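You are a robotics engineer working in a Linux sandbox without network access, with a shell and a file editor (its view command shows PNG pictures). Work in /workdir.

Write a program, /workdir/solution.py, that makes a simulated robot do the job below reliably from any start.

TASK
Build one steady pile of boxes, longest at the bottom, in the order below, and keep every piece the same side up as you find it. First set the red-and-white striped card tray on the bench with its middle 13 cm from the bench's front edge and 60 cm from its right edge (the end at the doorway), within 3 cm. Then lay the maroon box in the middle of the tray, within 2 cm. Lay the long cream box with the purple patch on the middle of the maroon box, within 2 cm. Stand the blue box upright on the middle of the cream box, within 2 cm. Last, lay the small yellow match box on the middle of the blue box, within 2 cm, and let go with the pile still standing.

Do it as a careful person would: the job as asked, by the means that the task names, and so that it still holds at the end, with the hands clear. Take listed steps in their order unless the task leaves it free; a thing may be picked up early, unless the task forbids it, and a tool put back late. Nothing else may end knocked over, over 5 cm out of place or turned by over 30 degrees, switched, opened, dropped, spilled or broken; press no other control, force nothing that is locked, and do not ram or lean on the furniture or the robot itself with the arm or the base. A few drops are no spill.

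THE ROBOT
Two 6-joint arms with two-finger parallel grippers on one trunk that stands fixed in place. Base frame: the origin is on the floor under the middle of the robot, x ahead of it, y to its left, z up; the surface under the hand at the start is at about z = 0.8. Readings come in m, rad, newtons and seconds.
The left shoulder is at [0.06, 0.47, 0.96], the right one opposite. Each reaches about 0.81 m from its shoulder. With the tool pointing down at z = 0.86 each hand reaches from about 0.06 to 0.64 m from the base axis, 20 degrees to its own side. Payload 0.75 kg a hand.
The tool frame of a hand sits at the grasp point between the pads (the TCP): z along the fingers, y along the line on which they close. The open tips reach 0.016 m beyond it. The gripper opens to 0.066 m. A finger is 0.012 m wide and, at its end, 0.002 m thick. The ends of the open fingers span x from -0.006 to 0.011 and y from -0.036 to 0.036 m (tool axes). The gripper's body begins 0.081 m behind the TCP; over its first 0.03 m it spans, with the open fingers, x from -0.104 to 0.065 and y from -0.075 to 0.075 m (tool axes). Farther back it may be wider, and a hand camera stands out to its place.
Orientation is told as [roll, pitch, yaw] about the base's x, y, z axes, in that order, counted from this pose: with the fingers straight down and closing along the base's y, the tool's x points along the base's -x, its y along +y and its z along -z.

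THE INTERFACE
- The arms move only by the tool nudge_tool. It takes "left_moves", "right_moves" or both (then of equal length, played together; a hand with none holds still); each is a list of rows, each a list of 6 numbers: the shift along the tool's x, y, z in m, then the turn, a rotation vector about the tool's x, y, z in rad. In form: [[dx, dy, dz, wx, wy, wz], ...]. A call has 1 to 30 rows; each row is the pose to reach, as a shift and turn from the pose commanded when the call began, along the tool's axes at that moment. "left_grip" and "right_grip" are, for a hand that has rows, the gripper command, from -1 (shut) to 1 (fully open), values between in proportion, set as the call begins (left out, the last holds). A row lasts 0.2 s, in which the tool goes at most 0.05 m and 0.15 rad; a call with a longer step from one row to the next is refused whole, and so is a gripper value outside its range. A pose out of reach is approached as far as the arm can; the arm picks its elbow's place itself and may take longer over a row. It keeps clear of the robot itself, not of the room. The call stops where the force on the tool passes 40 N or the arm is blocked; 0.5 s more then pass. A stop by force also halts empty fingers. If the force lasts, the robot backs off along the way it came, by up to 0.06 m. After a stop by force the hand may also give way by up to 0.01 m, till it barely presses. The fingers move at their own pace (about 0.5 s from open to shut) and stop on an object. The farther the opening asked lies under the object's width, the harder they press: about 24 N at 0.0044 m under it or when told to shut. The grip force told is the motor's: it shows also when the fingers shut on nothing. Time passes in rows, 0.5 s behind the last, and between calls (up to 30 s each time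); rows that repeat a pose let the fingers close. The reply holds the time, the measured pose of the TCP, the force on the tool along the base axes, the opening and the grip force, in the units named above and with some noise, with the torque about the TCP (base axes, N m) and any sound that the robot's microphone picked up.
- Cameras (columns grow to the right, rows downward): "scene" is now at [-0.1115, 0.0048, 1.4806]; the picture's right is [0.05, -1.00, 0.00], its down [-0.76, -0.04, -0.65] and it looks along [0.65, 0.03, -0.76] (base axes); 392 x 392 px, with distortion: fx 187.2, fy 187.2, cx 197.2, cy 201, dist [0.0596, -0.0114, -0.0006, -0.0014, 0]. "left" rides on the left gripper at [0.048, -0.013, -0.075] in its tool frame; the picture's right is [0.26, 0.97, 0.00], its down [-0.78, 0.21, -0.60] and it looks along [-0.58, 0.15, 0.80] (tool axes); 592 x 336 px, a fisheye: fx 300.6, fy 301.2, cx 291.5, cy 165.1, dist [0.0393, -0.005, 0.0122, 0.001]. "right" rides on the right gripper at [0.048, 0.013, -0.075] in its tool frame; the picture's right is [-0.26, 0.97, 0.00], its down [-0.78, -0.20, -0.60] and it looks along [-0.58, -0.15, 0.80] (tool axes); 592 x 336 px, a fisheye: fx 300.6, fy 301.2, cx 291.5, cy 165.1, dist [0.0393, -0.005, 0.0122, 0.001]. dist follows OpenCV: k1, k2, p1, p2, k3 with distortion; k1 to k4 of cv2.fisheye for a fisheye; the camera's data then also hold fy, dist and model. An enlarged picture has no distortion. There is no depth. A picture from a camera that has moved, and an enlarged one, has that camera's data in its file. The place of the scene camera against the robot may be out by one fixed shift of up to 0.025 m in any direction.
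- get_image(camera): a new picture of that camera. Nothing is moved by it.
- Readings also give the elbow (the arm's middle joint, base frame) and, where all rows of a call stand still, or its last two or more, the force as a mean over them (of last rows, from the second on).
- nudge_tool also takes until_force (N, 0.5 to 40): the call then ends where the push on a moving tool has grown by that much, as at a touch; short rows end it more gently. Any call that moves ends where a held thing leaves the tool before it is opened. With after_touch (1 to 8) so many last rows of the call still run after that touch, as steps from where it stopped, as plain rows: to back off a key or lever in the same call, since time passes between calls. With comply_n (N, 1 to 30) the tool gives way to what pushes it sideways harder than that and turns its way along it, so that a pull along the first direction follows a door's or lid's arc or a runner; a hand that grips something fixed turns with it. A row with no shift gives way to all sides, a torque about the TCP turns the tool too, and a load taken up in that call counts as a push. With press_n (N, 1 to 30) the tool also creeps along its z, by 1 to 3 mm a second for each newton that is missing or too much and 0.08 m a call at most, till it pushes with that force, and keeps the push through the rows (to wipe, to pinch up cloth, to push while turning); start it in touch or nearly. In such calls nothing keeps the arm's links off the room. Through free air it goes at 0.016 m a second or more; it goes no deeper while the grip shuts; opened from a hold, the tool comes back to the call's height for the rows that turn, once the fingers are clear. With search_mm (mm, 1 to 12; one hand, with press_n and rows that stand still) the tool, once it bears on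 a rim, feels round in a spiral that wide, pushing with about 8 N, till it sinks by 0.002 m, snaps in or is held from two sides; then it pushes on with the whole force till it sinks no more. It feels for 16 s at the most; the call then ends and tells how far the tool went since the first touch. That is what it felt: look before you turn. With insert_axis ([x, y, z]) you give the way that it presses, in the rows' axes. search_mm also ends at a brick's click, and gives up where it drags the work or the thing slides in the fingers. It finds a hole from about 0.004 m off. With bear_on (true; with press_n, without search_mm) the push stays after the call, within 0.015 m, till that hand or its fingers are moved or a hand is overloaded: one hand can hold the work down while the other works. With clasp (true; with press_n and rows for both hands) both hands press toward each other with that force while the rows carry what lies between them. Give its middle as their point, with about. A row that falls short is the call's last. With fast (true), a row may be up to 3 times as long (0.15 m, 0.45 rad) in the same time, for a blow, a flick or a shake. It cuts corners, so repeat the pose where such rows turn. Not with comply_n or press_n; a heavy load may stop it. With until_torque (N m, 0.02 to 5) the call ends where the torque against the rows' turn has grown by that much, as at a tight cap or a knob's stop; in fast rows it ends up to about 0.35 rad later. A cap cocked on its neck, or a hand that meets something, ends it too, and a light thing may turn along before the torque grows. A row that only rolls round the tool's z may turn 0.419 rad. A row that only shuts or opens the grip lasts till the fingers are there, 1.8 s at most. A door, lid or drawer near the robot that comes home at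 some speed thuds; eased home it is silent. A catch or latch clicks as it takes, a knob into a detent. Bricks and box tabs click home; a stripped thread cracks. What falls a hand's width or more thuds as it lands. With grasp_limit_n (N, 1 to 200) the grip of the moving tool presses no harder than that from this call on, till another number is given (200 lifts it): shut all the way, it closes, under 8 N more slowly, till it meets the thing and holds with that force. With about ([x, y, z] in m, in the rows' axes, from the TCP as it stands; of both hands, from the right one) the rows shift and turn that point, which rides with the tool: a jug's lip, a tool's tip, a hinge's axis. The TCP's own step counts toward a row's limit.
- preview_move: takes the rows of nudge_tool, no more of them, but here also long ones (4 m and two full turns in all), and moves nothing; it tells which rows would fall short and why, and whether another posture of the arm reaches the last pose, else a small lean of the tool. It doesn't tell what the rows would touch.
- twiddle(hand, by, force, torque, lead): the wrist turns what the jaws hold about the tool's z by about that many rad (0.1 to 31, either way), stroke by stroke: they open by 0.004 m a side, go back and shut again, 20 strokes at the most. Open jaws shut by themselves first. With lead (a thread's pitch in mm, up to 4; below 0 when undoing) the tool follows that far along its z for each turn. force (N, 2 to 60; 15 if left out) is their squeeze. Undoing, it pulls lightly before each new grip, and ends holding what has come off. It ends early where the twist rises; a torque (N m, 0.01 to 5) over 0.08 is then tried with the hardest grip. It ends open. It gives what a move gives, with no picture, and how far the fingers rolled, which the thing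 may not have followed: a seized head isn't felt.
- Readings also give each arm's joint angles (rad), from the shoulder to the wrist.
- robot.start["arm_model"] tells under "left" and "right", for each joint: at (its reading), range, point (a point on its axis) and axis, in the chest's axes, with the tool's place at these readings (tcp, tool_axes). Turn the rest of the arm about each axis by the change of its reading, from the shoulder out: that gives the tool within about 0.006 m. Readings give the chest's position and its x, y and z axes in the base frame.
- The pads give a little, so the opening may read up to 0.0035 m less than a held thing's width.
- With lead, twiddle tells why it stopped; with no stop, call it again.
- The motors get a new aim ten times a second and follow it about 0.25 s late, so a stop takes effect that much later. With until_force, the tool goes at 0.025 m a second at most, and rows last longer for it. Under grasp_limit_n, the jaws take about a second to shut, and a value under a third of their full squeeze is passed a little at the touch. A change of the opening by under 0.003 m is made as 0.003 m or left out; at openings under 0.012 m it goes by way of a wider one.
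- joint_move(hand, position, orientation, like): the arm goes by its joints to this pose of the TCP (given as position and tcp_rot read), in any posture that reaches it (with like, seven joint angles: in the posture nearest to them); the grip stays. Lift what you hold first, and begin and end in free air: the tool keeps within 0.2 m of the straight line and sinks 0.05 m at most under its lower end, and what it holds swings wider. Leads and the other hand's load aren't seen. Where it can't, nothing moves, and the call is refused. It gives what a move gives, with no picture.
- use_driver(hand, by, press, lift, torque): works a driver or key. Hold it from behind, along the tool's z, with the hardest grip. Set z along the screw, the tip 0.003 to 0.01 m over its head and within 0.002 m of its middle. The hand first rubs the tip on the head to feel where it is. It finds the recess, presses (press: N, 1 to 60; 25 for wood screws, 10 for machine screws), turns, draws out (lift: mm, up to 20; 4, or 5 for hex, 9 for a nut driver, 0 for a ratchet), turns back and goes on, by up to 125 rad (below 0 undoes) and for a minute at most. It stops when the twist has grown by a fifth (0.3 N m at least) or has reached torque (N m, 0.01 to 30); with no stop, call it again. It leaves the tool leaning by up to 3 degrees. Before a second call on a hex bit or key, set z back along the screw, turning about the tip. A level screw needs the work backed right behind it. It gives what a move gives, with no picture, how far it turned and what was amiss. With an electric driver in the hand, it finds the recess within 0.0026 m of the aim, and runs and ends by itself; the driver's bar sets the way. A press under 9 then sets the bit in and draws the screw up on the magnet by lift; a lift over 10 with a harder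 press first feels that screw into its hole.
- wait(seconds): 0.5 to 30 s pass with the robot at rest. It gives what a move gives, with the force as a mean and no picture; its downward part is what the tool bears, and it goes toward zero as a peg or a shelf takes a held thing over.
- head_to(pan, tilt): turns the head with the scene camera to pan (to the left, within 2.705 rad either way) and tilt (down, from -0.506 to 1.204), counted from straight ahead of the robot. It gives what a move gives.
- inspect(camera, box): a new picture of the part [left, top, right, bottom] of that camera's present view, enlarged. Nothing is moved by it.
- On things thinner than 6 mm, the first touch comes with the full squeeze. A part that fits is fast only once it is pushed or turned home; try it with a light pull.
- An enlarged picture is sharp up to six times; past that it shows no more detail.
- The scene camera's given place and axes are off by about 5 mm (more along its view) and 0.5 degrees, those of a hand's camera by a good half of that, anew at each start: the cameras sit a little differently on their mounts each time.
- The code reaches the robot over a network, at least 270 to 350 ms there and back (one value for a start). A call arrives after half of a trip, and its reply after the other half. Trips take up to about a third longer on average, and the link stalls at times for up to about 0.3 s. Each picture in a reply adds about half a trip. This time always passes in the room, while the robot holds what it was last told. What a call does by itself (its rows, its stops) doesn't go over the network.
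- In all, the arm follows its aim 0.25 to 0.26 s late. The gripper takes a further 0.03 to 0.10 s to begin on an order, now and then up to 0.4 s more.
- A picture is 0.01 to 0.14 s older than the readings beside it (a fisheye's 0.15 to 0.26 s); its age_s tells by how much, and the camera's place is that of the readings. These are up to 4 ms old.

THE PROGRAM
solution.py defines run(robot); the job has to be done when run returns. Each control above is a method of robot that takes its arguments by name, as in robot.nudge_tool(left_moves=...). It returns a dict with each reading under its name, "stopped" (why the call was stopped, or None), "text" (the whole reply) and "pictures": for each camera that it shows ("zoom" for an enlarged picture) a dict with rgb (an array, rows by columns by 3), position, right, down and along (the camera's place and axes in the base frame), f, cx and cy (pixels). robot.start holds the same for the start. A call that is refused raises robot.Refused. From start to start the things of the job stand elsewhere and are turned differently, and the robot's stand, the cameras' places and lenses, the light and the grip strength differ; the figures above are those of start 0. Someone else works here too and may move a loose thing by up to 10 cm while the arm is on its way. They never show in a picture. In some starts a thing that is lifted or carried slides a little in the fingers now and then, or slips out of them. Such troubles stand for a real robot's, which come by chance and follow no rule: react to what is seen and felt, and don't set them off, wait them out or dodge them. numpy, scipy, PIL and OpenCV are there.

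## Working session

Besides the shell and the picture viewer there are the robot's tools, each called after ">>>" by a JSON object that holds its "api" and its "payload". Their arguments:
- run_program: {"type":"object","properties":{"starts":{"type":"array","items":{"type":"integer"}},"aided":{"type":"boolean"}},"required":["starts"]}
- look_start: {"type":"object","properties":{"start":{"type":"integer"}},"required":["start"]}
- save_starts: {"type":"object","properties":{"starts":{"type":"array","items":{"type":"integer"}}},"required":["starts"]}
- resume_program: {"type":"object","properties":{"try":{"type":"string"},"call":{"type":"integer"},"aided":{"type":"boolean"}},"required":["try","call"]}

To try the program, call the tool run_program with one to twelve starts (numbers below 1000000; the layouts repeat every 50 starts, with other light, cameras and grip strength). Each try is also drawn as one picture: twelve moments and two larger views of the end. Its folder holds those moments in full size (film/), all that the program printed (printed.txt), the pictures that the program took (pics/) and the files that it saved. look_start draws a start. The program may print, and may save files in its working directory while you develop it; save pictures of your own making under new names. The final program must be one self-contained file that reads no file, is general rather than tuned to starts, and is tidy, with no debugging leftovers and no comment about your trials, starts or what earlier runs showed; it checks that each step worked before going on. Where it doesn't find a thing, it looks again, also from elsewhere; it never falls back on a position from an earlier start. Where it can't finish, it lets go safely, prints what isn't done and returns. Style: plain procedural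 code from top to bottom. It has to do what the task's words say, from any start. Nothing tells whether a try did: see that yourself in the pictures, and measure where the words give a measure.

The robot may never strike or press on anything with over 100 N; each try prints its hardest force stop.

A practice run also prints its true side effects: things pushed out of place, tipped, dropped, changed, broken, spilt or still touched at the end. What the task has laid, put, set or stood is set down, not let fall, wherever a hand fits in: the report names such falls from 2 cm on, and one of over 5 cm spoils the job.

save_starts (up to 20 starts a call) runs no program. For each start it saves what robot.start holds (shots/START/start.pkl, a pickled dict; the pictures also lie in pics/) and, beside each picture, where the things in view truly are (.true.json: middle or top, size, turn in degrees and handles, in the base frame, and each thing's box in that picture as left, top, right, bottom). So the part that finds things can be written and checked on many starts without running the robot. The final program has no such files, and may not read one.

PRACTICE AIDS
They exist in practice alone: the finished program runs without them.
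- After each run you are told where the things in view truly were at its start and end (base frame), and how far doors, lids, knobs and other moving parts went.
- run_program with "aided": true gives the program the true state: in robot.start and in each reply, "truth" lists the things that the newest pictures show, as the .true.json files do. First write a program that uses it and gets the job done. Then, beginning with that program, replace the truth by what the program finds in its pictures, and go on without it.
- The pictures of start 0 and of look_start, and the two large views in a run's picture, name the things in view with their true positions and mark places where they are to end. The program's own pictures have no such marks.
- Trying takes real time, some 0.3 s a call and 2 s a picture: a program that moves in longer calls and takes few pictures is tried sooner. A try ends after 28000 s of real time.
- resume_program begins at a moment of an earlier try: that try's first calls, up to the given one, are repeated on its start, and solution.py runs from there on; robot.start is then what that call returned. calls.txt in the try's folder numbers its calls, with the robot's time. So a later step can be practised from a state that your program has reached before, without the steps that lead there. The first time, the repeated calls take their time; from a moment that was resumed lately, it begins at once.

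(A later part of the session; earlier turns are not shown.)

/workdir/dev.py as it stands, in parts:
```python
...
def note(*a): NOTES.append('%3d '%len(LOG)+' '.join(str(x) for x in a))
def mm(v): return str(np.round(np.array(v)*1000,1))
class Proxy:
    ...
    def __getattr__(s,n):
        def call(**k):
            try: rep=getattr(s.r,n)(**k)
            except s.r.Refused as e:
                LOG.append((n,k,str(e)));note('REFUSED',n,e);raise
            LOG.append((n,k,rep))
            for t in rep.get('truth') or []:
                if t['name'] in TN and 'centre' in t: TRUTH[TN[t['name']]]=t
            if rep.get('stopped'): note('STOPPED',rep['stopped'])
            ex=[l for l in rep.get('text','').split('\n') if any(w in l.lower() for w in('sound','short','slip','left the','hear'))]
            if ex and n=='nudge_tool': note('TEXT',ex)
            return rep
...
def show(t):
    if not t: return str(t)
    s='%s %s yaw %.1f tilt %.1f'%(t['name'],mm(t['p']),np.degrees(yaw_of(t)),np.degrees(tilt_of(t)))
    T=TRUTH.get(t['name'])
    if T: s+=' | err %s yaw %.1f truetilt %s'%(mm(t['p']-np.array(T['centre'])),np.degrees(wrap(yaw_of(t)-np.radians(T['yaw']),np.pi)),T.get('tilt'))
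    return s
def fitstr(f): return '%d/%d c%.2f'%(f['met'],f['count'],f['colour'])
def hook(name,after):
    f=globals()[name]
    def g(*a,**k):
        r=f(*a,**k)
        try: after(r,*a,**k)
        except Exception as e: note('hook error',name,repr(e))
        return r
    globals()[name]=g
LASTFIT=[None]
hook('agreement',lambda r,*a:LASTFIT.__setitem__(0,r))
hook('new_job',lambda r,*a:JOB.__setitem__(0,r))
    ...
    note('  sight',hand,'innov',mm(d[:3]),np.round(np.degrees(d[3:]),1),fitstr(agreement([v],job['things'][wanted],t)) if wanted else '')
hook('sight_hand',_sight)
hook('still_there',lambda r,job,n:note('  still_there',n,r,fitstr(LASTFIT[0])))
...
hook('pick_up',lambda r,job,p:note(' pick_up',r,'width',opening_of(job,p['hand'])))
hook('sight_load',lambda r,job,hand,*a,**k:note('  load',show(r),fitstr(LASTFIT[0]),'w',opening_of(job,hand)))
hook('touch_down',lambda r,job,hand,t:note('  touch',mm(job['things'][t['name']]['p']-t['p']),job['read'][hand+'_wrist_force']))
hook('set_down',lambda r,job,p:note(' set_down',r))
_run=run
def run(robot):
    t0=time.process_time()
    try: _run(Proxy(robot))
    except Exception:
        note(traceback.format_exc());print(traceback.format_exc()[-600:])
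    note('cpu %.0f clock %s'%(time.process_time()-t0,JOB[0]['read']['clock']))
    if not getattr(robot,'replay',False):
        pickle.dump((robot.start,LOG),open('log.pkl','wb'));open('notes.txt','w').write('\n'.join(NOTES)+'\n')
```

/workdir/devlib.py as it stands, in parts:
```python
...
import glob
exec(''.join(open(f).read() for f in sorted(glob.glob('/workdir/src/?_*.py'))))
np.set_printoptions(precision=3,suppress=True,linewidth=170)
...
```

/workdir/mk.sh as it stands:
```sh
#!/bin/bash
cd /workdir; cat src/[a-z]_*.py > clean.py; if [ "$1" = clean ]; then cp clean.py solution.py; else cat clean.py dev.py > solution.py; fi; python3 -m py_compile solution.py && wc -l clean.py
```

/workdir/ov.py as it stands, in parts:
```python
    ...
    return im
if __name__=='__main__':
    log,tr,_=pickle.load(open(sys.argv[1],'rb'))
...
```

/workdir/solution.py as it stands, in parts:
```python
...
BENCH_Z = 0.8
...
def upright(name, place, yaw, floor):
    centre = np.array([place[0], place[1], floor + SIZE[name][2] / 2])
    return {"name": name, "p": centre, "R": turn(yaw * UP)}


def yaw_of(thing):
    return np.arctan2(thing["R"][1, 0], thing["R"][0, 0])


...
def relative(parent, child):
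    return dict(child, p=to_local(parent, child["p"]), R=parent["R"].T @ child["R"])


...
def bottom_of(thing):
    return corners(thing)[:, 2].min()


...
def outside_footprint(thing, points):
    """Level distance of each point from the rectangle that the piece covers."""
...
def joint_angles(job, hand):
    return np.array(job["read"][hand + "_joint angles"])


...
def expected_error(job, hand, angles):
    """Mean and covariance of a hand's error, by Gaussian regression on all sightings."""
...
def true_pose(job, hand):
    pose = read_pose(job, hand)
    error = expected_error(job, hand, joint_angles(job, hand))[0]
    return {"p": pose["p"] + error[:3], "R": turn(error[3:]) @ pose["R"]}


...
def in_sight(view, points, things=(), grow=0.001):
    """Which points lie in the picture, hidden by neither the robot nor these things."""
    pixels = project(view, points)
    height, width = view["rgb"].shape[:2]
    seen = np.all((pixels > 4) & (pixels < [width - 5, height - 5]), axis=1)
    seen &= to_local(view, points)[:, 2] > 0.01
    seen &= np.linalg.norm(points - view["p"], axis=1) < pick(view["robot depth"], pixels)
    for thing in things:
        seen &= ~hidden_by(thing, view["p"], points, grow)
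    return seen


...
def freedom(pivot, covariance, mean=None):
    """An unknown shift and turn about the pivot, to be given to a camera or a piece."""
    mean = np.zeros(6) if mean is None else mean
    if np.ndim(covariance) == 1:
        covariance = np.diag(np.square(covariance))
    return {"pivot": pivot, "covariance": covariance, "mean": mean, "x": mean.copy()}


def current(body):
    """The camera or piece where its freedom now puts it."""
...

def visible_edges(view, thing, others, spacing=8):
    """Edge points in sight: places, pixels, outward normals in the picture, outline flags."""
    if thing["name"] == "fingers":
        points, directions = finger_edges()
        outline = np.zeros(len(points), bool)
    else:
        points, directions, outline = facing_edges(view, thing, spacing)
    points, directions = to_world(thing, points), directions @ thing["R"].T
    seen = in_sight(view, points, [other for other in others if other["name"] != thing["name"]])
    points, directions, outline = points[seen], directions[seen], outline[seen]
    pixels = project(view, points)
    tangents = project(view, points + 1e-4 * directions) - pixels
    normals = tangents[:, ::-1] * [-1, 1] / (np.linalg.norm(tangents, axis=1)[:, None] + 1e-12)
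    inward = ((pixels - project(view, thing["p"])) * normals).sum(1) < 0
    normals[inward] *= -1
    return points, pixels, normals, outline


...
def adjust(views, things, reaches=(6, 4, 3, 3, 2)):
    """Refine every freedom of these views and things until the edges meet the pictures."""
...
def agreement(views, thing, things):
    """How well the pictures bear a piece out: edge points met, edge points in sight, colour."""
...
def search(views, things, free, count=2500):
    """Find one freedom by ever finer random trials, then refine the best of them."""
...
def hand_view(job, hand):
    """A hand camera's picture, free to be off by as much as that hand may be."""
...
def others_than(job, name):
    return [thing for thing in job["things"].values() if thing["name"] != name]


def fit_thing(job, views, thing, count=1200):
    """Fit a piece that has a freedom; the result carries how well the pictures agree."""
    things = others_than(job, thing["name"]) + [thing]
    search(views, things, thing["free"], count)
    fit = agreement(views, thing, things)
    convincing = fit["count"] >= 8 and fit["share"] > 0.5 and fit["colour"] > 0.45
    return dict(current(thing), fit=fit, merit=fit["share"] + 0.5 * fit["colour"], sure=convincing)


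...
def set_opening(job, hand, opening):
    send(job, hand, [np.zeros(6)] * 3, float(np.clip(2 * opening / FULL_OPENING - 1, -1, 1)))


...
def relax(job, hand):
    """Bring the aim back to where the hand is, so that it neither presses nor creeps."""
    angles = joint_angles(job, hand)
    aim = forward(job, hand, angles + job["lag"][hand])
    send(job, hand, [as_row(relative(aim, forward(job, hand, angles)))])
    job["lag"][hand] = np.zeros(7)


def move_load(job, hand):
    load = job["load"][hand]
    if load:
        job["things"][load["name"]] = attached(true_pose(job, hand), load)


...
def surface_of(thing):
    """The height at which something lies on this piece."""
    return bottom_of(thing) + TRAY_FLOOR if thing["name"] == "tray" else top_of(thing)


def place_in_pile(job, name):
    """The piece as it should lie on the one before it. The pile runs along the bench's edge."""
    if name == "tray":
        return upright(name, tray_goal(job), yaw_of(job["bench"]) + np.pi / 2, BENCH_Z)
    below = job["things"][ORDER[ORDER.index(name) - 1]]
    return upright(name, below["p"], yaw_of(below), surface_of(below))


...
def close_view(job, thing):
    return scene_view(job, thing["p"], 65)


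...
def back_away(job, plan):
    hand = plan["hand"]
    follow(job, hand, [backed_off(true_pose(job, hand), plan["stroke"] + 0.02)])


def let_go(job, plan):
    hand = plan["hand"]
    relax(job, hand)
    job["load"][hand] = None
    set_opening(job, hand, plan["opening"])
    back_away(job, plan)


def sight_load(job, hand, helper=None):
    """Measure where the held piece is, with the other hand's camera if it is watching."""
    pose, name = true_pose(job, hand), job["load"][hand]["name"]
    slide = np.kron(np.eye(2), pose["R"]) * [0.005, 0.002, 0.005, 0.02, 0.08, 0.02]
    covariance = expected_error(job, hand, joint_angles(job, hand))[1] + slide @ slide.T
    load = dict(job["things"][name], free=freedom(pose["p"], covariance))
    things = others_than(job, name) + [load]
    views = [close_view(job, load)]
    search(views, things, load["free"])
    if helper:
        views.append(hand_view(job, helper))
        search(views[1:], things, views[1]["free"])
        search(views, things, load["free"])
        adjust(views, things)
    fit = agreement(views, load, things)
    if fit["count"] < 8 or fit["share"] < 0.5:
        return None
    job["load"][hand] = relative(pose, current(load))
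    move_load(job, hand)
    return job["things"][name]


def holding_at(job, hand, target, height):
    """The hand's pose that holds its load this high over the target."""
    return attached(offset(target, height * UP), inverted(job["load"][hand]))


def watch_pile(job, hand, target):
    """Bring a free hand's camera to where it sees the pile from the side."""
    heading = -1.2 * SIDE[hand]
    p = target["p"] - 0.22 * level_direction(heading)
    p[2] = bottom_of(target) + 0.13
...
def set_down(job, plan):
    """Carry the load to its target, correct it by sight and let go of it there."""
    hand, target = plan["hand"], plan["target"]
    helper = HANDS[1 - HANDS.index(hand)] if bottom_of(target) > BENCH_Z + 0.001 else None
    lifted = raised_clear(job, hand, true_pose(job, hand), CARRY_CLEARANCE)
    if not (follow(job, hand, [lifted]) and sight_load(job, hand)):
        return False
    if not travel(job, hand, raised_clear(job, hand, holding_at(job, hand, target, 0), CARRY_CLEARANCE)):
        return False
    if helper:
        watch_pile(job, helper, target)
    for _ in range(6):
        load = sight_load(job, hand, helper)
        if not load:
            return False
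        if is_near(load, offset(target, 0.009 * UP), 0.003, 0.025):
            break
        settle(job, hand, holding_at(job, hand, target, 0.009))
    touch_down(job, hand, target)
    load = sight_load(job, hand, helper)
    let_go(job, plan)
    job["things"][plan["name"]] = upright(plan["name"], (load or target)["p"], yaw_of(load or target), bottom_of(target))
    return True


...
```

```bash
cd /workdir && python3 - <<'E'
s=open('dev.py').read()
s=s.replace("LOG.append((n,k,rep))","LOG.append((n,k,dict(rep,pictures={c:{a:b for a,b in p.items() if a!='rgb'} for c,p in rep.get('pictures',{}).items()})))")
s=s.replace("_run=run","MOST_MOVES=3\n_run=run")
open('dev.py','w').write(s)
E
./mk.sh; ls runs/007_start1/pics | grep png | sed -n 1,30p | tr '\n' ' '
```

```text
1405 clean.py
000_left.png 000_right.png 000_scene.png 002_left.png 005_right.png 007_scene.png 008_zoom.png 009_zoom.png 010_zoom.png 011_zoom.png 012_zoom.png 013_zoom.png 015_zoom.png 016_zoom.png 017_zoom.png 018_zoom.png 019_zoom.png 020_zoom.png 021_zoom.png 023_zoom.png 024_zoom.png 025_zoom.png 026_zoom.png 027_zoom.png 028_zoom.png 029_zoom.png 030_zoom.png 032_zoom.png 033_zoom.png 034_zoom.png 
```

>>> {"api": "run_program", "payload": {"starts": [1], "aided": true}}

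```text
start 1: the program ran to its end; ended at 154 s after 114 calls; force stops 0; side effects: none; picture: runs/008_start1/film.png
truly, at the start (base frame, m): striped card tray middle [0.388, 0.345, 0.81], turned 0.0 degrees; bench front strip top [0.41, 0.03, 0.8], turned -90.0 degrees; maroon fuse box middle [0.487, -0.245, 0.82], turned -90.0 degrees; striped card tray top [0.388, 0.345, 0.802], turned 0.0 degrees; gasket shellac box middle [0.345, -0.301, 0.818], turned -90.0 degrees; blue spark plug box middle [0.46, 0.011, 0.844], turned 0.0 degrees; yellow match box middle [0.366, 0.015, 0.807], turned 35.0 degrees; black knurled idle screw middle [0.657, -0.181, 0.912], turned 168.0 degrees; thread tape spool middle [0.595, -0.14, 0.813], turned -80.0 degrees; teal solenoid coil middle [0.595, -0.252, 0.825], turned -125.0 degrees; hex key middle [0.575, -0.381, 0.807], turned -88.0 degrees; floral cloth middle [0.718, 0.178, 0.804], its own corners [[0.534, 0.384, 0.801], [0.549, -0.03, 0.801], [0.893, -0.03, 0.801], [0.877, 0.394, 0.801]], 84% lying open
truly, at the end (base frame, m): striped card tray middle [0.388, 0.345, 0.81], turned 0.0 degrees; bench front strip top [0.41, 0.03, 0.8], turned -90.0 degrees; maroon fuse box middle [0.487, -0.245, 0.82], turned -90.0 degrees; striped card tray top [0.388, 0.345, 0.802], turned 0.0 degrees; gasket shellac box middle [0.345, -0.301, 0.818], turned -90.0 degrees; blue spark plug box middle [0.454, 0.521, 0.844], turned 60.0 degrees; yellow match box middle [0.366, 0.015, 0.807], turned 35.0 degrees; hex key middle [0.575, -0.381, 0.807], turned -88.0 degrees; cotton waste wad middle [0.622, 0.508, 0.82]; teal solenoid coil middle [0.595, -0.252, 0.825], turned -125.0 degrees; green screwdriver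 middle [0.612, -0.466, 0.817], turned -107.0 degrees
truly, parts that move: vice jaw slides from 0 (shut) to 80 (open) mm: 0 at the start, 0 to 0 on the way, 0 at the end; probe rod slides from -85 (shut) to 0 (open) mm: -0 at the start, -0 to -0 on the way, -0 at the end; vice screw bar turns from 0 (shut) to 200 (open) degrees: 0 at the start, 0 to 0 on the way, 0 at the end
Not done: too many attempts
```

```bash
cd /workdir && ls -la runs/008_start1 | tail -5; cut -c1-170 runs/008_start1/notes.txt | awk 'NR<=12 || !/seen/'
```

```text
drwxr-xr-x  2 agent agent    4096 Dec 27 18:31 film
-rw-r--r--  1 agent agent 1246831 Jan  1  1970 film.png
drwxr-xr-x  2 agent agent    4096 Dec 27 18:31 pics
-rw-r--r--  1 agent agent      28 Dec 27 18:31 printed.txt
-rw-r--r--  1 agent agent   67721 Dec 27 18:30 solution.pycut: runs/008_start1/notes.txt: No such file or directory
```

```bash
cd /workdir && sed -i "s/if not getattr(robot,'replay',False):/if type(robot).__name__!='Replay':/" dev.py && ./mk.sh
```

```text
1405 clean.py
```

>>> {"api": "run_program", "payload": {"starts": [1], "aided": true}}

```text
start 1: the program ran to its end; ended at 154 s after 115 calls; force stops 0; side effects: none; picture: runs/009_start1/film.png
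truly, at the start (base frame, m): striped card tray middle [0.388, 0.345, 0.81], turned 0.0 degrees; bench front strip top [0.41, 0.03, 0.8], turned -90.0 degrees; maroon fuse box middle [0.487, -0.245, 0.82], turned -90.0 degrees; striped card tray top [0.388, 0.345, 0.802], turned 0.0 degrees; gasket shellac box middle [0.345, -0.301, 0.818], turned -90.0 degrees; blue spark plug box middle [0.46, 0.011, 0.844], turned 0.0 degrees; yellow match box middle [0.366, 0.015, 0.807], turned 35.0 degrees; black knurled idle screw middle [0.657, -0.181, 0.912], turned 168.0 degrees; thread tape spool middle [0.595, -0.14, 0.813], turned -80.0 degrees; teal solenoid coil middle [0.595, -0.252, 0.825], turned -125.0 degrees; hex key middle [0.575, -0.381, 0.807], turned -88.0 degrees; floral cloth middle [0.718, 0.178, 0.804], its own corners [[0.534, 0.384, 0.801], [0.549, -0.03, 0.801], [0.893, -0.03, 0.801], [0.877, 0.394, 0.801]], 84% lying open
truly, at the end (base frame, m): striped card tray middle [0.388, 0.345, 0.81], turned 0.0 degrees; bench front strip top [0.41, 0.03, 0.8], turned -90.0 degrees; maroon fuse box middle [0.487, -0.245, 0.82], turned -90.0 degrees; striped card tray top [0.388, 0.345, 0.802], turned 0.0 degrees; gasket shellac box middle [0.345, -0.301, 0.818], turned -90.0 degrees; blue spark plug box middle [0.45, 0.52, 0.844], turned 61.0 degrees; yellow match box middle [0.366, 0.015, 0.807], turned 36.0 degrees; hex key middle [0.575, -0.381, 0.807], turned -88.0 degrees; cotton waste wad middle [0.622, 0.508, 0.82]; teal solenoid coil middle [0.595, -0.252, 0.825], turned -125.0 degrees
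truly, parts that move: vice jaw slides from 0 (shut) to 80 (open) mm: 0 at the start, 0 to 0 on the way, 0 at the end; probe rod slides from -85 (shut) to 0 (open) mm: -0 at the start, -0 to -0 on the way, -0 at the end; vice screw bar turns from 0 (shut) to 200 (open) degrees: 0 at the start, 0 to 0 on the way, 0 at the end
Not done: too many attempts
```

```bash
cd /workdir && cut -c1-170 runs/009_start1/notes.txt | awk 'NR<=12 || !/seen/'
```

```text
 14    seen tray [413.1 341.2 810.2] yaw 0.1 tilt 0.0 | err [25.1 -3.8  0.2] yaw 0.1 truetilt 0 89/103 c0.96
 14    seen cream [ 375.4 -330.   818. ] yaw 90.5 tilt 0.0 | err [ 30.4 -29.    0. ] yaw 0.5 truetilt 0 63/67 c0.81
 14    seen blue [494.9  -2.6 843.6] yaw 173.3 tilt 0.0 | err [ 34.9 -13.6  -0.4] yaw -6.7 truetilt 0 27/40 c1.00
 14    seen maroon [ 522.5 -266.6  820. ] yaw 90.4 tilt 0.0 | err [ 35.5 -21.6  -0. ] yaw 0.4 truetilt 0 49/70 c0.98
 14    seen yellow [395.1   2.5 807.5] yaw 35.1 tilt 0.0 | err [ 29.1 -12.5   0.5] yaw 0.1 truetilt 0 32/33 c0.63
 22 survey True goal [423.6  -8.1 800. ] yaw -0.2 mount [ 1.2 -2.  -3.7] [-0.2  1.2 -0.4]
 27    seen tray [405.4 338.6 810.2] yaw -0.3 tilt 0.0 | err [17.4 -6.4  0.2] yaw -0.3 truetilt 0 100/103 c0.94
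 27    seen cream [ 359.1 -309.6  818. ] yaw 89.9 tilt 0.0 | err [14.1 -8.6  0. ] yaw -0.1 truetilt 0 70/70 c0.63
 27    seen blue [476.2   2.6 843.7] yaw 177.5 tilt 0.0 | err [16.2 -8.4 -0.3] yaw -2.5 truetilt 0 41/42 c1.00
 27    seen maroon [ 501.7 -253.9  820. ] yaw 89.8 tilt 0.0 | err [14.7 -8.9 -0. ] yaw -0.2 truetilt 0 72/73 c1.00
 27    seen yellow [382.    7.7 807.5] yaw 35.1 tilt 0.0 | err [16.  -7.3  0.5] yaw 0.1 truetilt 0 33/33 c0.59
 30 PLAN blue left cost 4.8 lean 40 head -93>-30 reach 0.546>0.320 open 0.066 to [465.7 511.8 843.6] 
 33   still_there blue True 41/42 c1.00
 34   sight left innov [12.9 -8.2 -5.5] [ 1.7 -3.8 -2.8] 54/56 c0.50
 35   settle True [ 0.2 -0.5  0.3] 0.4
 36   sight left innov [-1.4 -1.9 -0.1] [-0.  -0.3 -0.1] 50/52 c0.33
 37   settle True [ 1.2 -0.1  0.1] 0.4
 38   settle True [ 0.1 -0.2  0.2] 0.3
 39  pick_up True width 0.0454
 41   load blue [473.1   4.3 848.3] yaw 177.4 tilt 1.1 | err [16.1 -8.7 -0.7] yaw -2.6 truetilt 1 26/26 c1.00 w 0.0454
 44   load blue [458.7 515.3 858.3] yaw -119.1 tilt 2.2 | err [17.7 -7.7  1.3] yaw -1.1 truetilt 2 30/30 c1.00 w 0.0454
 46   settle True [0.4 0.1 0.9] 0.5
 47   load blue [464.9 510.6 853.7] yaw -119.5 tilt 0.4 | err [16.9 -8.4  1.7] yaw -0.5 truetilt 1 30/30 c1.00 w 0.0454
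 49   touch [1.4 0.3 1.9] [-0.2, 0.8, 10.2]
 50   load blue [465.8 511.6 846.4] yaw -119.6 tilt 0.6 | err [15.8 -8.4  2.4] yaw -0.6 truetilt 0 31/31 c1.00 w 0.0454
 53  set_down True
 62 PLAN yellow right cost 2.8 lean 15 head 35>30 reach 0.530>0.360 open 0.058 to [ 461.9 -448.2  807.5] 
 65   still_there yellow True 0/0 c0.00
 66   sight right innov [ 1.5 -5.4 -1.8] [ 3.7  2.7 -6.3] 40/40 c0.73
 71   settle True [-0.  -0.3  0.4] 0.3
 72   sight right innov [ 0.9 -1.8  2.7] [0.1 0.5 0.4] 60/60 c0.68
 74   settle True [ 0.8  0.2 -0.9] 0.2
 76   settle True [ 0.4  0.9 -0.8] 0.1
 77  pick_up True width 0.0342
 79   load None 6/6 c0.44 w 0.0342
 79  set_down False
 93 PLAN yellow right cost 2.7 lean 10 head 36>30 reach 0.543>0.376 open 0.058 to [ 461.9 -448.2  807.5] 
 96   still_there yellow True 9/9 c0.23
 97   sight right innov [-1.5 -0.8 -1.1] [0.1 0.8 0.3] 21/41 c0.53
 99   settle True [0.7 2.  0.5] 0.4
100   sight right innov [-0.8  3.3  2.2] [ 0.3 -0.1  0.1] 45/62 c0.50
104   settle True [0.8 0.3 0.5] 0.2
108   settle True [-0.6  0.8 -1.1] 0.3
112  pick_up False width 0.058
115 cpu 8 clock 153.6
```

```bash
cd /workdir && cat > ed.py <<'E'
import re
def sub(f,a,b):
    f='/workdir/src/'+{'a':'a_geometry','b':'b_vision','c':'c_survey','d':'d_motion','e':'e_plan','f':'f_handle'}[f]+'.py' if len(f)==1 else f
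    s=open(f).read(); assert s.count(a)==1,(f,a,s.count(a)); open(f,'w').write(s.replace(a,b))
def func(name,text):
    """replace a top-level function wherever it is"""
    import glob
    for f in glob.glob('/workdir/src/?_*.py'):
        s=open(f).read();m=re.search(r'^def %s\(.*?(?=^def |^# ---|\Z)'%name,s,re.S|re.M)
        if m:
            open(f,'w').write(s[:m.start()]+(text.strip('\n')+'\n\n\n' if text.strip() else '')+s[m.end():]);return
    raise KeyError(name)
E
python3 - <<'E'
import sys;sys.path.insert(0,'/workdir')
from ed import *
func('sight_load','''
def sight_load(job, hand, helper=None):
    """Measure how the load sits in the fingers, then where it is; None if it isn't seen there."""
    pose, name = true_pose(job, hand), job["load"][hand]["name"]
    slide = np.kron(np.eye(2), pose["R"]) * [0.006, 0.002, 0.006, 0.02, 0.1, 0.02]
    load = dict(job["things"][name], free=freedom(pose["p"], slide @ slide.T))
    own = current(hand_view(job, hand))
    search([own], others_than(job, name) + [load], load["free"])
    in_fingers = agreement([own], load, [])
    covariance = expected_error(job, hand, joint_angles(job, hand))[1] + np.diag([0.002] * 3 + [0.01] * 3) ** 2
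    if in_fingers["share"] > 0.55:
        load = dict(current(load), free=freedom(pose["p"], covariance + load["free"]["spread"]))
    else:
        load = dict(load, free=freedom(pose["p"], covariance + slide @ slide.T))
    things = others_than(job, name) + [load]
    views = [close_view(job, load)]
    search(views, things, load["free"])
    if helper:
        views.append(hand_view(job, helper))
        search(views[1:], things, views[1]["free"])
        search(views, things, load["free"])
        adjust(views, things)
    from_outside = agreement(views, load, things)
    if from_outside["count"] < 8 or from_outside["share"] < 0.55:
        if in_fingers["share"] <= 0.55:
            return None
        load["free"] = None
    job["load"][hand] = relative(pose, current(load))
    move_load(job, hand)
    return job["things"][name]
''')
func('let_go','''
def let_go(job, plan):
    hand, name = plan["hand"], plan["name"]
    relax(job, hand)
    job["load"][hand] = None
    job["things"][name] = landed(job, job["things"][name])
    set_opening(job, hand, plan["opening"])
    back_away(job, plan)
''')
sub('f','''    load = sight_load(job, hand, helper)
    let_go(job, plan)
    job["things"][plan["name"]] = upright(plan["name"], (load or target)["p"], yaw_of(load or target), bottom_of(target))
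''','''    sight_load(job, hand, helper)
    let_go(job, plan)
''')
sub('e','''def place_in_pile(''','''def landed(job, thing):
    """The piece upright on whatever lies under its middle."""
    floors = [surface_of(other) for other in others_than(job, thing["name"])
              if outside_footprint(other, thing["p"]) < 0 and surface_of(other) < thing["p"][2]]
    return upright(thing["name"], thing["p"], yaw_of(thing), max(floors, default=BENCH_Z))


def place_in_pile(''')
sub('/workdir/dev.py','MOST_MOVES=3','MOST_MOVES=10')
sub('/workdir/dev.py',"hook('agreement',lambda r,*a:LASTFIT.__setitem__(0,r))","hook('agreement',lambda r,*a:LASTFIT.__setitem__(0,r) or FITS.append((sys._getframe(2).f_code.co_name,r,a)) or FITS.__delitem__(slice(0,-40)))")
sub('/workdir/dev.py',"LASTFIT=[None]","LASTFIT=[None];FITS=[]\nimport sys")
sub('/workdir/dev.py',"note('  load',show(r),fitstr(LASTFIT[0]),","note('  load',show(r),*[fitstr(f[1]) for f in FITS if f[0]=='sight_load'][-2:],")
E
cat > replay.py <<'E'
"""python3 replay.py RUN from to [kinds]: rerun the run's own solution.py (or NEW=1: the current one) on its logged replies; draw the fits between two calls"""
import sys,os,glob,pickle,cv2,numpy as np
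def load(run):
    start,log=pickle.load(open(f'{run}/log.pkl','rb'))
    files=[f for f in sorted(glob.glob(f'{run}/pics/*.png'),key=lambda f:int(os.path.basename(f).split('_')[0])) if not os.path.basename(f).startswith('000_')]
    k=0
    for n,a,rep in log:
        if isinstance(rep,dict):
            for c,p in rep['pictures'].items():
                p['file']=files[k] if k<len(files) else None;k+=1
    return start,log
class Done(BaseException): pass
class Replay:
    class Refused(Exception): pass
    def __init__(s,run,stop=1e9): s.start,s.log=load(run);s.k=0;s.stop=stop
    def __getattr__(s,n):
        def call(**a):
            if s.k>=min(len(s.log),s.stop): raise Done
            m,b,rep=s.log[s.k];s.k+=1
            if m!=n or a.get('camera')!=b.get('camera'): print('diverged at',s.k,n,m);raise Done
            if isinstance(rep,str): raise s.Refused(rep)
            return dict(rep,pictures={c:dict(p,rgb=cv2.imread(p['file'])[...,::-1].copy()) for c,p in rep['pictures'].items()})
        return call
def program(run):
    G={};exec(compile(open('/workdir/solution.py' if os.environ.get('NEW') else f'{run}/solution.py').read(),'sol','exec'),G);return G
def overlay(G,view,things,only=None):
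    view=G['current'](view);things=[G['current'](t) for t in things]
    im=view['rgb'].copy();m=np.isfinite(view['robot depth']);im[m]=(im[m]*0.85+np.array([25,0,25])).astype(np.uint8)
    for t in things:
        for u in G['visible_edges'](view,t,things)[1]: cv2.circle(im,tuple(np.int32(u*16)),20,(0,255,0) if t['name']==only else (0,200,255),-1,cv2.LINE_AA,4)
    return im
def sheet(ims,path,W=1500,h=280):
    ims=[cv2.resize(i,(int(i.shape[1]*h/i.shape[0]),h),interpolation=cv2.INTER_AREA) for i in ims];rows=[[]]
    for i in ims:
        if sum(j.shape[1] for j in rows[-1])+i.shape[1]>W: rows.append([])
        rows[-1].append(i)
    rows=[np.hstack(r) for r in rows];W=max(r.shape[1] for r in rows)
    cv2.imwrite(path,np.vstack([np.pad(r,((0,0),(0,W-r.shape[1]),(0,0))) for r in rows])[...,::-1])
if __name__=='__main__':
    run=glob.glob(f'/workdir/runs/{sys.argv[1]}*')[0];spans=[tuple(map(int,s.split('-'))) for s in sys.argv[2].split(',')]
    kinds=sys.argv[3].split(',') if len(sys.argv)>3 else ['sight_load','sight_hand','still_there','fit_thing']
    G=program(run);r=Replay(run,max(s[-1] for s in spans));ims={}
    ag=G['agreement']
    def spy(views,thing,things):
        res=ag(views,thing,things);who=sys._getframe(1).f_code.co_name
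        if who=='<dictcomp>': who='sight_hand'
        G['FITS'][-1]=(who,)+G['FITS'][-1][1:]
        if who in kinds and any(s[0]<=r.k<=s[-1] for s in spans):
            for v in views:
                im=overlay(G,v,list(things) or [thing],thing['name']);cv2.putText(im,'%d %s'%(r.k,who),(4,16),0,.55,(255,255,0),2);ims[r.k,id(v['rgb'])]=im
        return res
    G['agreement']=spy
    try: G['run'](r)
    except Done: pass
    if os.environ.get('NOTES'): print('\n'.join(n for n in G['NOTES'] if any(s[0]<=int(n.split()[0])<=s[-1] for s in spans)))
    print(len(ims),'pictures');sheet(list(ims.values()),'/workdir/v/a.png',h=int(os.environ.get('H',280)))
E
./mk.sh
```

```text
1421 clean.py
```

>>> {"api": "run_program", "payload": {"starts": [1], "aided": true}}

```text
start 1: the program ran to its end; ended at 499 s after 358 calls; force stops 1, the hardest at 40 N; side effects: none; picture: runs/010_start1/film.png
truly, at the start (base frame, m): striped card tray middle [0.388, 0.345, 0.81], turned 0.0 degrees; bench front strip top [0.41, 0.03, 0.8], turned -90.0 degrees; maroon fuse box middle [0.487, -0.245, 0.82], turned -90.0 degrees; striped card tray top [0.388, 0.345, 0.802], turned 0.0 degrees; gasket shellac box middle [0.345, -0.301, 0.818], turned -90.0 degrees; blue spark plug box middle [0.46, 0.011, 0.844], turned 0.0 degrees; yellow match box middle [0.366, 0.015, 0.807], turned 35.0 degrees; black knurled idle screw middle [0.657, -0.181, 0.912], turned 168.0 degrees; thread tape spool middle [0.595, -0.14, 0.813], turned -80.0 degrees; teal solenoid coil middle [0.595, -0.252, 0.825], turned -125.0 degrees; hex key middle [0.575, -0.381, 0.807], turned -88.0 degrees; floral cloth middle [0.718, 0.178, 0.804], its own corners [[0.534,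 0.384, 0.801], [0.549, -0.03, 0.801], [0.893, -0.03, 0.801], [0.877, 0.394, 0.801]], 84% lying open
truly, at the end (base frame, m): striped card tray middle [0.408, -0.001, 0.81], turned -90.0 degrees; bench front strip top [0.41, 0.03, 0.8], turned -90.0 degrees; maroon fuse box middle [0.41, 0.0, 0.824], turned -90.0 degrees; striped card tray top [0.408, -0.001, 0.802], turned -90.0 degrees; gasket shellac box middle [0.41, 0.0, 0.862], turned -90.0 degrees; blue spark plug box middle [0.409, 0.001, 0.924], turned 15.0 degrees; yellow match box middle [0.412, 0.001, 0.975], turned 74.0 degrees; hex key middle [0.575, -0.381, 0.807], turned -88.0 degrees; cotton waste wad middle [0.622, 0.508, 0.82]; teal solenoid coil middle [0.595, -0.252, 0.825], turned -125.0 degrees; green screwdriver middle [0.612, -0.466, 0.817], turned -107.0 degrees
truly, parts that move: vice jaw slides from 0 (shut) to 80 (open) mm: 0 at the start, 0 to 0 on the way, 0 at the end; probe rod slides from -85 (shut) to 0 (open) mm: -0 at the start, -0 to -0 on the way, -0 at the end; vice screw bar turns from 0 (shut) to 200 (open) degrees: 0 at the start, 0 to 0 on the way, 0 at the end
The pile is built.
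```

```bash
cd /workdir; cut -c1-170 runs/010_start1/notes.txt | awk '!/seen/ && !/settle True/' | sed 's/yaw/y/g;s/truetilt/tt/'
```

```text
 22 survey True goal [423.6  -8.1 800. ] y -0.2 mount [ 1.2 -2.  -3.7] [-0.5  1.4 -0.1]
 30 PLAN blue left cost 4.8 lean 40 head -93>-30 reach 0.546>0.320 open 0.066 to [465.7 511.8 843.6] 
 33   still_there blue True 41/42 c1.00
 34   sight left innov [12.7 -8.2 -5.5] [ 1.7 -3.9 -2.8] 55/57 c0.50
 36   sight left innov [-1.  -1.9 -0.1] [-0.1 -0.3 -0. ] 50/53 c0.33
 42  pick_up True width 0.0454
 45   load blue [474.2   5.2 847. ] y 177.2 tilt 1.2 | err [16.2 -8.8 -1. ] y -2.8 tt 1 48/48 c0.92 26/26 c1.00 w 0.0454
 49   load blue [457.1 516.3 850.4] y -119.3 tilt 2.1 | err [21.1 -3.7 -3.6] y -1.3 tt 2 35/46 c1.00 29/30 c1.00 w 0.0454
 54   load blue [465.9 510.9 853.7] y -119.5 tilt 0.5 | err [20.9 -4.1 -3.3] y -0.5 tt 0 35/47 c1.00 29/30 c1.00 w 0.0454
 57   touch [-0.4  0.8 -1.4] [-1.7, 0.7, 9.9]
 59   load blue [463.3 511.7 841.1] y -119.4 tilt 0.5 | err [20.3 -4.3 -2.9] y -0.4 tt 0 34/45 c1.00 29/30 c1.00 w 0.0454
 62  set_down True
 71 PLAN yellow right cost 2.8 lean 15 head 35>30 reach 0.530>0.360 open 0.058 to [ 461.8 -448.2  807.5] 
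 74   still_there yellow True 0/0 c0.00
 75   sight right innov [ 1.9 -5.6 -1.8] [ 4.   2.7 -6. ] 40/40 c0.73
 81   sight right innov [ 0.7 -2.1  2.6] [0.1 0.6 0.2] 60/60 c0.67
 86  pick_up True width 0.0342
 89   load yellow [381.    5.1 817.6] y 35.8 tilt 0.5 | err [15.  -7.9 -1.4] y 0.8 tt 1 50/57 c0.71 5/5 c0.40 w 0.0342
 93   load yellow [ 467.3 -446.2  823.3] y 29.9 tilt 0.8 | err [ 15.3 -10.2  -1.7] y 0.9 tt 3 51/57 c0.95 9/9 c0.50 w 0.0342
 96   load yellow [ 461.  -448.8  815.2] y 29.9 tilt 0.3 | err [ 15.  -10.8  -1.8] y 0.9 tt 2 52/58 c0.89 9/9 c0.39 w 0.0342
100   touch [ 0.9 -0.4 -1.6] [-2.6, -1.2, 13.5]
102   load yellow [ 457.3 -448.   802.7] y 29.8 tilt 0.7 | err [ 9.3 -9.  -5.3] y 0.8 tt 1 51/57 c0.78 6/7 c0.74 w 0.0342
105  set_down True
112 PLAN tray left cost 1.2 lean 30 head -0>-90 reach 0.307>0.487 open 0.030 to [423.6  -8.1 810.2] 
114   still_there tray True 23/24 c0.90
115   sight left innov [ 1.3 -6.1  4. ] [-0.6 -0.2 -1.7] 47/51 c0.85
119   sight left innov [ 0.5 -1.   1.2] [ 0.   0.  -0.1] 16/17 c0.88
123  pick_up True width 0.002
126   load tray [407.5 334.8 824.4] y 0.4 tilt 0.7 | err [19.5 -4.2 -3.6] y 0.4 tt 0 5/9 c0.94 38/40 c1.00 w 0.002
129   load tray [426.6  -8.1 825. ] y -90.6 tilt 0.4 | err [16.6 -8.1 -1. ] y -0.6 tt 0 4/4 c0.00 37/37 c1.00 w 0.002
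132   load tray [423.6  -8.3 818.5] y -90.7 tilt 0.3 | err [16.6 -8.3 -1.5] y -0.7 tt 0 4/4 c0.00 37/37 c1.00 w 0.002
135   touch [-0.1 -0.8 -2.3] [5.1, -3.1, 9.1]
137   load tray [423.7  -9.6 808.8] y -90.2 tilt 0.1 | err [16.7 -8.6 -1.2] y -0.2 tt 0 4/4 c0.00 37/37 c1.00 w 0.002
140  set_down True
148 PLAN maroon right cost 2.0 lean 20 head 90>90 reach 0.469>0.538 open 0.066 to [422.9  -9.4 821.5] 
151   still_there maroon True 72/73 c1.00
152   sight right innov [ 4.7  4.4 10.3] [2.4 2.2 0.1] 67/67 c1.00
156   sight right innov [ 0.3 -0.8  0.1] [-0.1  0.1  0. ] 46/46 c1.00
161 STOPPED stopped in row 2 (right hand): the force on the tool passed its limit at 40 N (the readings are from after the stop); the commanded pose is now the measured o
161   settle False [ 6.6 -5.  27.6] 1.5
162  pick_up False width 0.0661
169 PLAN maroon right cost 2.0 lean 20 head 90>90 reach 0.469>0.538 open 0.066 to [422.8  -9.4 821.5] 
172   still_there maroon True 72/73 c1.00
173   sight right innov [ 0.1  0.3 -0.1] [0.1 0.1 0. ] 75/75 c1.00
178   sight right innov [ 0.1 -0.5  0.2] [-0.1  0.  -0. ] 48/48 c1.00
185  pick_up True width 0.054
188   load maroon [ 501.1 -254.3  833.1] y 90.0 tilt 0.3 | err [15.1 -9.3  0.1] y 0.0 tt 0 37/39 c1.00 46/47 c0.99 w 0.054
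193   load maroon [424.1  -8.8 866.7] y 90.2 tilt 1.0 | err [16.1 -7.8  0.7] y 0.2 tt 0 39/40 c1.00 80/81 c0.83 w 0.054
199   load maroon [424.5 -10.1 831. ] y 89.8 tilt 0.2 | err [15.5 -7.1 -0. ] y -0.2 tt 1 38/39 c1.00 76/78 c0.75 w 0.054
202   touch [0.8 1.2 3.5] [7.0, 7.5, 10.2]
205   load maroon [423.9  -8.5 824.1] y 90.2 tilt 1.0 | err [15.9 -7.5  0.1] y 0.2 tt 0 39/40 c1.00 75/76 c0.69 w 0.054
208  set_down True
216 PLAN cream right cost 1.9 lean 25 head 90>90 reach 0.312>0.533 open 0.054 to [425.9  -8.5 859.5] 
219   still_there cream True 70/70 c0.73
220   sight right innov [2.4 5.6 1.8] [ 0.7 -0.4 -0.2] 51/52 c1.00
223   sight right innov [ 1.1  0.2 -0. ] [-0.2  0.1 -0. ] 44/44 c1.00
229  pick_up True width 0.0305
232   load cream [ 360.9 -309.   833.2] y 90.9 tilt 1.2 | err [14.9 -9.  -0.8] y -0.1 tt 0 26/26 c0.72 42/42 c0.94 w 0.0305
237   load cream [433.4 -10.9 875.1] y 89.0 tilt 1.9 | err [17.4 -7.9 -1.9] y 0.0 tt 2 28/28 c0.87 65/66 c0.93 w 0.0305
244   load cream [425.7  -8.7 867.1] y 90.4 tilt 0.4 | err [17.7 -7.7 -1.9] y 0.4 tt 0 28/28 c0.84 65/65 c0.93 w 0.0305
246   touch [0.7 1.  1.5] [3.3, 3.1, 10.3]
249   load cream [425.1  -8.3 861.2] y 89.9 tilt 0.5 | err [16.1 -8.3 -0.8] y -0.1 tt 0 28/28 c0.82 64/64 c0.93 w 0.0305
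252  set_down True
261 PLAN blue left cost 2.1 lean 30 head -29>-75 reach 0.337>0.538 open 0.066 to [427.   -8.3 921.2] 
263   still_there blue True 60/60 c1.00
264   sight left innov [-1.3 10.5 -1.7] [0.5 0.9 0.5] 53/53 c1.00
267   sight left innov [ 0.9  0.2 -0.1] [0.  0.3 0. ] 53/55 c1.00
273  pick_up True width 0.0454
276   load blue [460.4 509.8 857.2] y -119.5 tilt 0.4 | err [18.4 -6.2 -0.8] y -0.5 tt 0 54/54 c0.49 31/31 c1.00 w 0.0454
282   load blue [429.5 -14.4 936.7] y -165.3 tilt 1.0 | err [17.5 -7.4 -1.3] y -0.3 tt 1 53/54 c0.46 69/73 c0.96 w 0.0454
287   load blue [426.1  -7.8 930. ] y -164.9 tilt 0.3 | err [18.1 -7.8 -2. ] y 0.1 tt 1 54/54 c0.46 70/73 c0.97 w 0.0454
291   touch [-0.4  1.1  0.1] [7.4, -6.5, 12.3]
294   load blue [425.6  -7.5 922.1] y -165.1 tilt 0.4 | err [17.6 -7.5 -0.9] y -0.1 tt 0 54/54 c0.45 69/71 c0.98 w 0.0454
297  set_down True
305 PLAN yellow right cost 2.2 lean 30 head 28>75 reach 0.314>0.535 open 0.058 to [426.9  -7.6 972.3] 
307   still_there yellow True 33/33 c0.54
308   sight right innov [ 3.5 -5.  -0.1] [-0.1 -0.3 -0.3] 36/36 c0.76
311   sight right innov [-1.  -3.8 -1. ] [ 0.4 -0.3  0. ] 58/58 c0.81
314  pick_up True width 0.0342
317   load yellow [ 464.4 -448.4  826.5] y 29.0 tilt 0.5 | err [13.4 -8.4  0.5] y -0.0 tt 1 53/57 c0.95 8/8 c0.50 w 0.0342
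323   load yellow [427.6  -9.9 993.5] y 74.3 tilt 0.2 | err [18.6 -7.9 -1.5] y 0.3 tt 1 51/57 c0.70 27/29 c0.67 w 0.0342
330   load yellow [427.1  -6.8 984.6] y 74.6 tilt 0.6 | err [18.1 -7.8 -1.4] y 0.6 tt 1 53/58 c0.69 24/24 c0.65 w 0.0342
335   load yellow [425.4  -7.8 978.6] y 75.0 tilt 0.8 | err [17.4 -6.8 -1.4] y 0.0 tt 0 56/58 c0.71 27/28 c0.62 w 0.0342
341   load yellow [426.2  -6.8 983. ] y 74.6 tilt 0.2 | err [18.2 -7.8 -1. ] y 0.6 tt 1 51/57 c0.69 27/28 c0.70 w 0.0342
343   touch [1.6 0.9 0.7] [7.3, 9.7, 11.4]
346   load yellow [428.2  -6.6 974. ] y 74.7 tilt 0.5 | err [17.2 -7.6 -1. ] y 0.7 tt 0 56/57 c0.70 26/27 c0.62 w 0.0342
349  set_down True
358 cpu 27 clock 495.4
```

```bash
cd /workdir && cat > t15.py <<'E'
from replay import *
run=glob.glob(f'runs/{sys.argv[1]}*')[0];spans=[tuple(map(int,s.split('-'))) for s in sys.argv[2].split(',')]
G=program(run);r=Replay(run,max(s[-1] for s in spans));d=G['drive'];mm=G['mm']
def spy(job,hand,poses,*a):
    q0=G['joint_angles'](job,hand);l0=job['lag'][hand].copy();p0=G['true_pose'](job,hand)
    res=d(job,hand,poses,*a)
    if any(s[0]<=r.k<=s[-1] for s in spans):
        e=G['expected_error'](job,hand,G['joint_angles'](job,hand))[0]
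        q=G['inverse'](job,hand,{'p':poses[-1]['p']-e[:3],'R':G['turn'](-e[3:])@poses[-1]['R']},G['joint_angles'](job,hand))
        I=[0,1,3,4,5,6];f=lambda v:str(np.rint(v[I]*1000).astype(int)).replace('  ',' ').replace('  ',' ')
        print(r.k,hand[0],len(poses),'want',mm(poses[-1]['p']-p0['p']),'err',mm(G['true_pose'](job,hand)['p']-poses[-1]['p']),'dq want',f(q-q0),'got',f(G['joint_angles'](job,hand)-q0),'lag0',f(l0),'F',job['read'][hand+'_wrist_force'])
    return res
G['drive']=spy
try:G['run'](r)
except Done:pass
E
python3 t15.py 010 36-42,75-86,152-162,178-185
```

```text
37 l 1 want [ 1.8 -3.6 -5.9] err [-1.9 -1.6  0. ] dq want [ 4 17 -9 2 -11 1] got [ 8 16 -7 2 -12 2] lag0 [-2 17 -7 2 -3 -3] F [-16.5, 12.2, 0.6]
38 l 1 want [ 1.9  1.6 -0. ] err [-1.5 -1.9  0. ] dq want [-4 1 -2 0 1 -1] got [ 0 2 -2 2 -2 0] lag0 [-2 17 -7 2 -3 3] F [-13.9, 8.7, 1.6]
39 l 1 want [ 1.5  1.9 -0. ] err [-0.8 -0.9 -0.4] dq want [-4 -1 0 -2 3 -2] got [-3 3 -7 -2 11 -2] lag0 [-5 17 -7 -2 3 3] F [-18.7, 12.1, -0.6]
40 l 3 want [ -0.8 -36.1 -43.8] err [-1.8  1.2  0.3] dq want [ 59 130 -85 9 -76 19] got [ 59 124 -77 5 -75 16] lag0 [-2 17 -7 -2 -3 3] F [-16.8, 13.5, 3.5]
41 l 1 want [ 1.8 -1.2 -0.3] err [ 0.3 -1.3 -0.2] dq want [-1 6 -9 4 0 2] got [ -2 10 -15 11 0 5] lag0 [ 2 17 -7 2 -3 3] F [-19.3, 13.5, 1.6]
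77 r 3 want [ 40.5  34.8 -26.2] err [-0.3 -2.3 -8.1] dq want [ -18 215 -292 -47 90 -117] got [ -19 229 -291 -44 91 -120] lag0 [ 5 -17 10 -2 -3 4] F [-11.8, -20.6, -0.1]
78 r 1 want [0.3 2.3 8.1] err [ 0.8 -0.8 -5. ] dq want [ 2 -14 -1 -3 -1 4] got [ 0 1 -14 -3 12 0] lag0 [-2 17 -7 -2 3 -3] F [-1.3, -3.8, -9.2]
79 r 1 want [-0.8  0.8  5. ] err [1.4 3.1 5.1] dq want [ 2 -16 13 -3 -13 7] got [ 3 -15 -4 -2 -7 5] lag0 [ 5 -31 7 -2 -3 5] F [10.3, 19.0, -4.3]
80 r 1 want [-1.4 -3.1 -5.1] err [-0.   1.2  1.4] dq want [-1 -1 18 0 -6 0] got [ 0 -5 25 -2 -19 5] lag0 [ 2 -17 7 -2 -3 3] F [11.0, 18.9, -3.3]
82 r 1 want [  1.1   1.9 -11.6] err [-2.1 -1.8  0.1] dq want [ 4 28 -14 -12 -7 12] got [ 5 24 -6 -10 -3 11] lag0 [ 2 -17 -7 -2 3 -3] F [-9.6, -17.8, 1.0]
83 r 1 want [ 2.1  1.8 -0.1] err [-0.1  0.  -1.7] dq want [-1 4 -8 -2 -3 1] got [-1 7 -8 -4 -4 5] lag0 [ 2 17 -7 -2 -3 3] F [-11.2, -20.6, 1.9]
84 r 1 want [ 0.1 -0.   1.7] err [ 0.7 -0.1 -0.8] dq want [ 0 -3 0 1 1 -4] got [ 0 0 -4 -1 2 5] lag0 [-3 17 -7 2 -3 -3] F [3.1, 6.3, -5.8]
85 r 1 want [  3.6   3.1 -19. ] err [-0.2 -0.1 -0.4] dq want [ -5 43 -13 1 -30 -10] got [ -6 40 -7 1 -38 -8] lag0 [ -4 -20 -7 5 3 -3] F [-11.3, -20.5, 1.4]
153 r 3 want [ -1.3  52.4 -32. ] err [-0.3 -2.5 -7.7] dq want [ 129 57 17 -28 -160 89] got [ 127 75 12 -37 -155 96] lag0 [ 4 -17 -7 2 3 3] F [4.3, 1.2, 5.6]
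154 r 1 want [0.3 2.5 7.7] err [ 0.1 -0.2 -3.6] dq want [ 2 -18 5 8 -6 -6] got [ 4 -8 1 0 -5 -4] lag0 [ 2 17 7 2 -3 3] F [15.3, 5.5, -3.2]
155 r 1 want [-0.1  0.2  3.6] err [-0.2  1.2  0.8] dq want [ -2 -10 5 7 -2 0] got [ 0 -9 0 9 2 -2] lag0 [ -2 -17 10 5 -3 -3] F [15.9, 7.0, -5.4]
157 r 1 want [-0.1  2.1 -8.4] err [-0.7  1.6  3.6] dq want [ 5 13 10 3 -25 0] got [ 6 7 9 5 -21 0] lag0 [ -5 -17 12 2 3 -3] F [4.8, 1.2, 5.3]
158 r 1 want [ 0.7 -1.6 -3.6] err [-0.6  0.8 -1.3] dq want [-2 6 0 -1 -3 -2] got [-1 9 2 4 -6 -8] lag0 [ 2 17 7 -2 -3 5] F [1.7, 0.5, 4.2]
159 r 1 want [ 0.6 -0.8  1.3] err [-1.  -0.5 -2.1] dq want [-1 -3 -2 -5 3 6] got [-2 0 2 -4 2 3] lag0 [-4 17 7 -2 -3 3] F [-3.5, -0.3, -8.6]
160 r 1 want [1.  0.5 2.1] err [0.9 0.4 1.6] dq want [ 2 -3 -4 -2 1 5] got [ 0 0 -13 0 11 4] lag0 [ -2 -19 -7 -2 3 3] F [-3.6, -1.0, -8.4]
161 r 2 want [ -0.8  11.8 -35.1] err [ 6.6 -5.  27.6] dq want [ 27 68 14 11 -89 -1] got [ 9 17 -1 7 -49 -2] lag0 [ -2 -21 7 -3 -3 3] F [-3.4, -2.2, 2.4]
162 r 4 want [ -1.7 -22.4  59.6] err [-0.6 -0.7 -4.5] dq want [ -41 -114 -28 -27 148 19] got [ -44 -108 -23 -22 143 3] lag0 [0 0 0 0 0 0] F [-2.1, -0.5, -9.8]
179 r 1 want [ 2.4  2.6 -7.3] err [-1.  -0.5  1.4] dq want [ 5 18 -3 3 -20 -2] got [ 4 14 0 5 -20 -4] lag0 [ 2 -17 7 -2 -5 3] F [-15.3, -6.7, -0.1]
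180 r 1 want [ 1.   0.5 -1.4] err [-0.3  0.2 -0.8] dq want [ 1 4 -3 -2 1 1] got [ 0 7 -4 0 0 2] lag0 [ 2 17 -11 2 -3 3] F [-15.9, -6.8, 1.0]
181 r 2 want [  0.4  12.  -32.8] err [0.8 0.7 1.7] dq want [ 24 68 4 18 -77 -12] got [ 28 66 2 11 -78 0] lag0 [ 3 17 -7 -4 -3 3] F [3.4, 1.0, 5.4]
182 r 1 want [-0.8 -0.7 -1.7] err [-0.6  1.6 -0.7] dq want [ -4 2 2 7 1 -14] got [ 0 4 2 7 -2 -16] lag0 [-2 17 7 2 -3 -6] F [3.4, 2.2, 4.7]
183 r 1 want [ 0.6 -1.6  0.7] err [-1.3  0.2 -0.8] dq want [-4 -1 0 1 4 2] got [-4 0 1 1 7 0] lag0 [-5 17 7 2 3 -3] F [8.4, 4.7, -5.8]
184 r 1 want [ 1.3 -0.2  0.8] err [-1.4  0.  -0.7] dq want [ 0 -1 -1 0 -3 2] got [0 0 0 0 0 4] lag0 [ -2 -19 6 1 -3 6] F [2.7, 2.5, -6.2]
```

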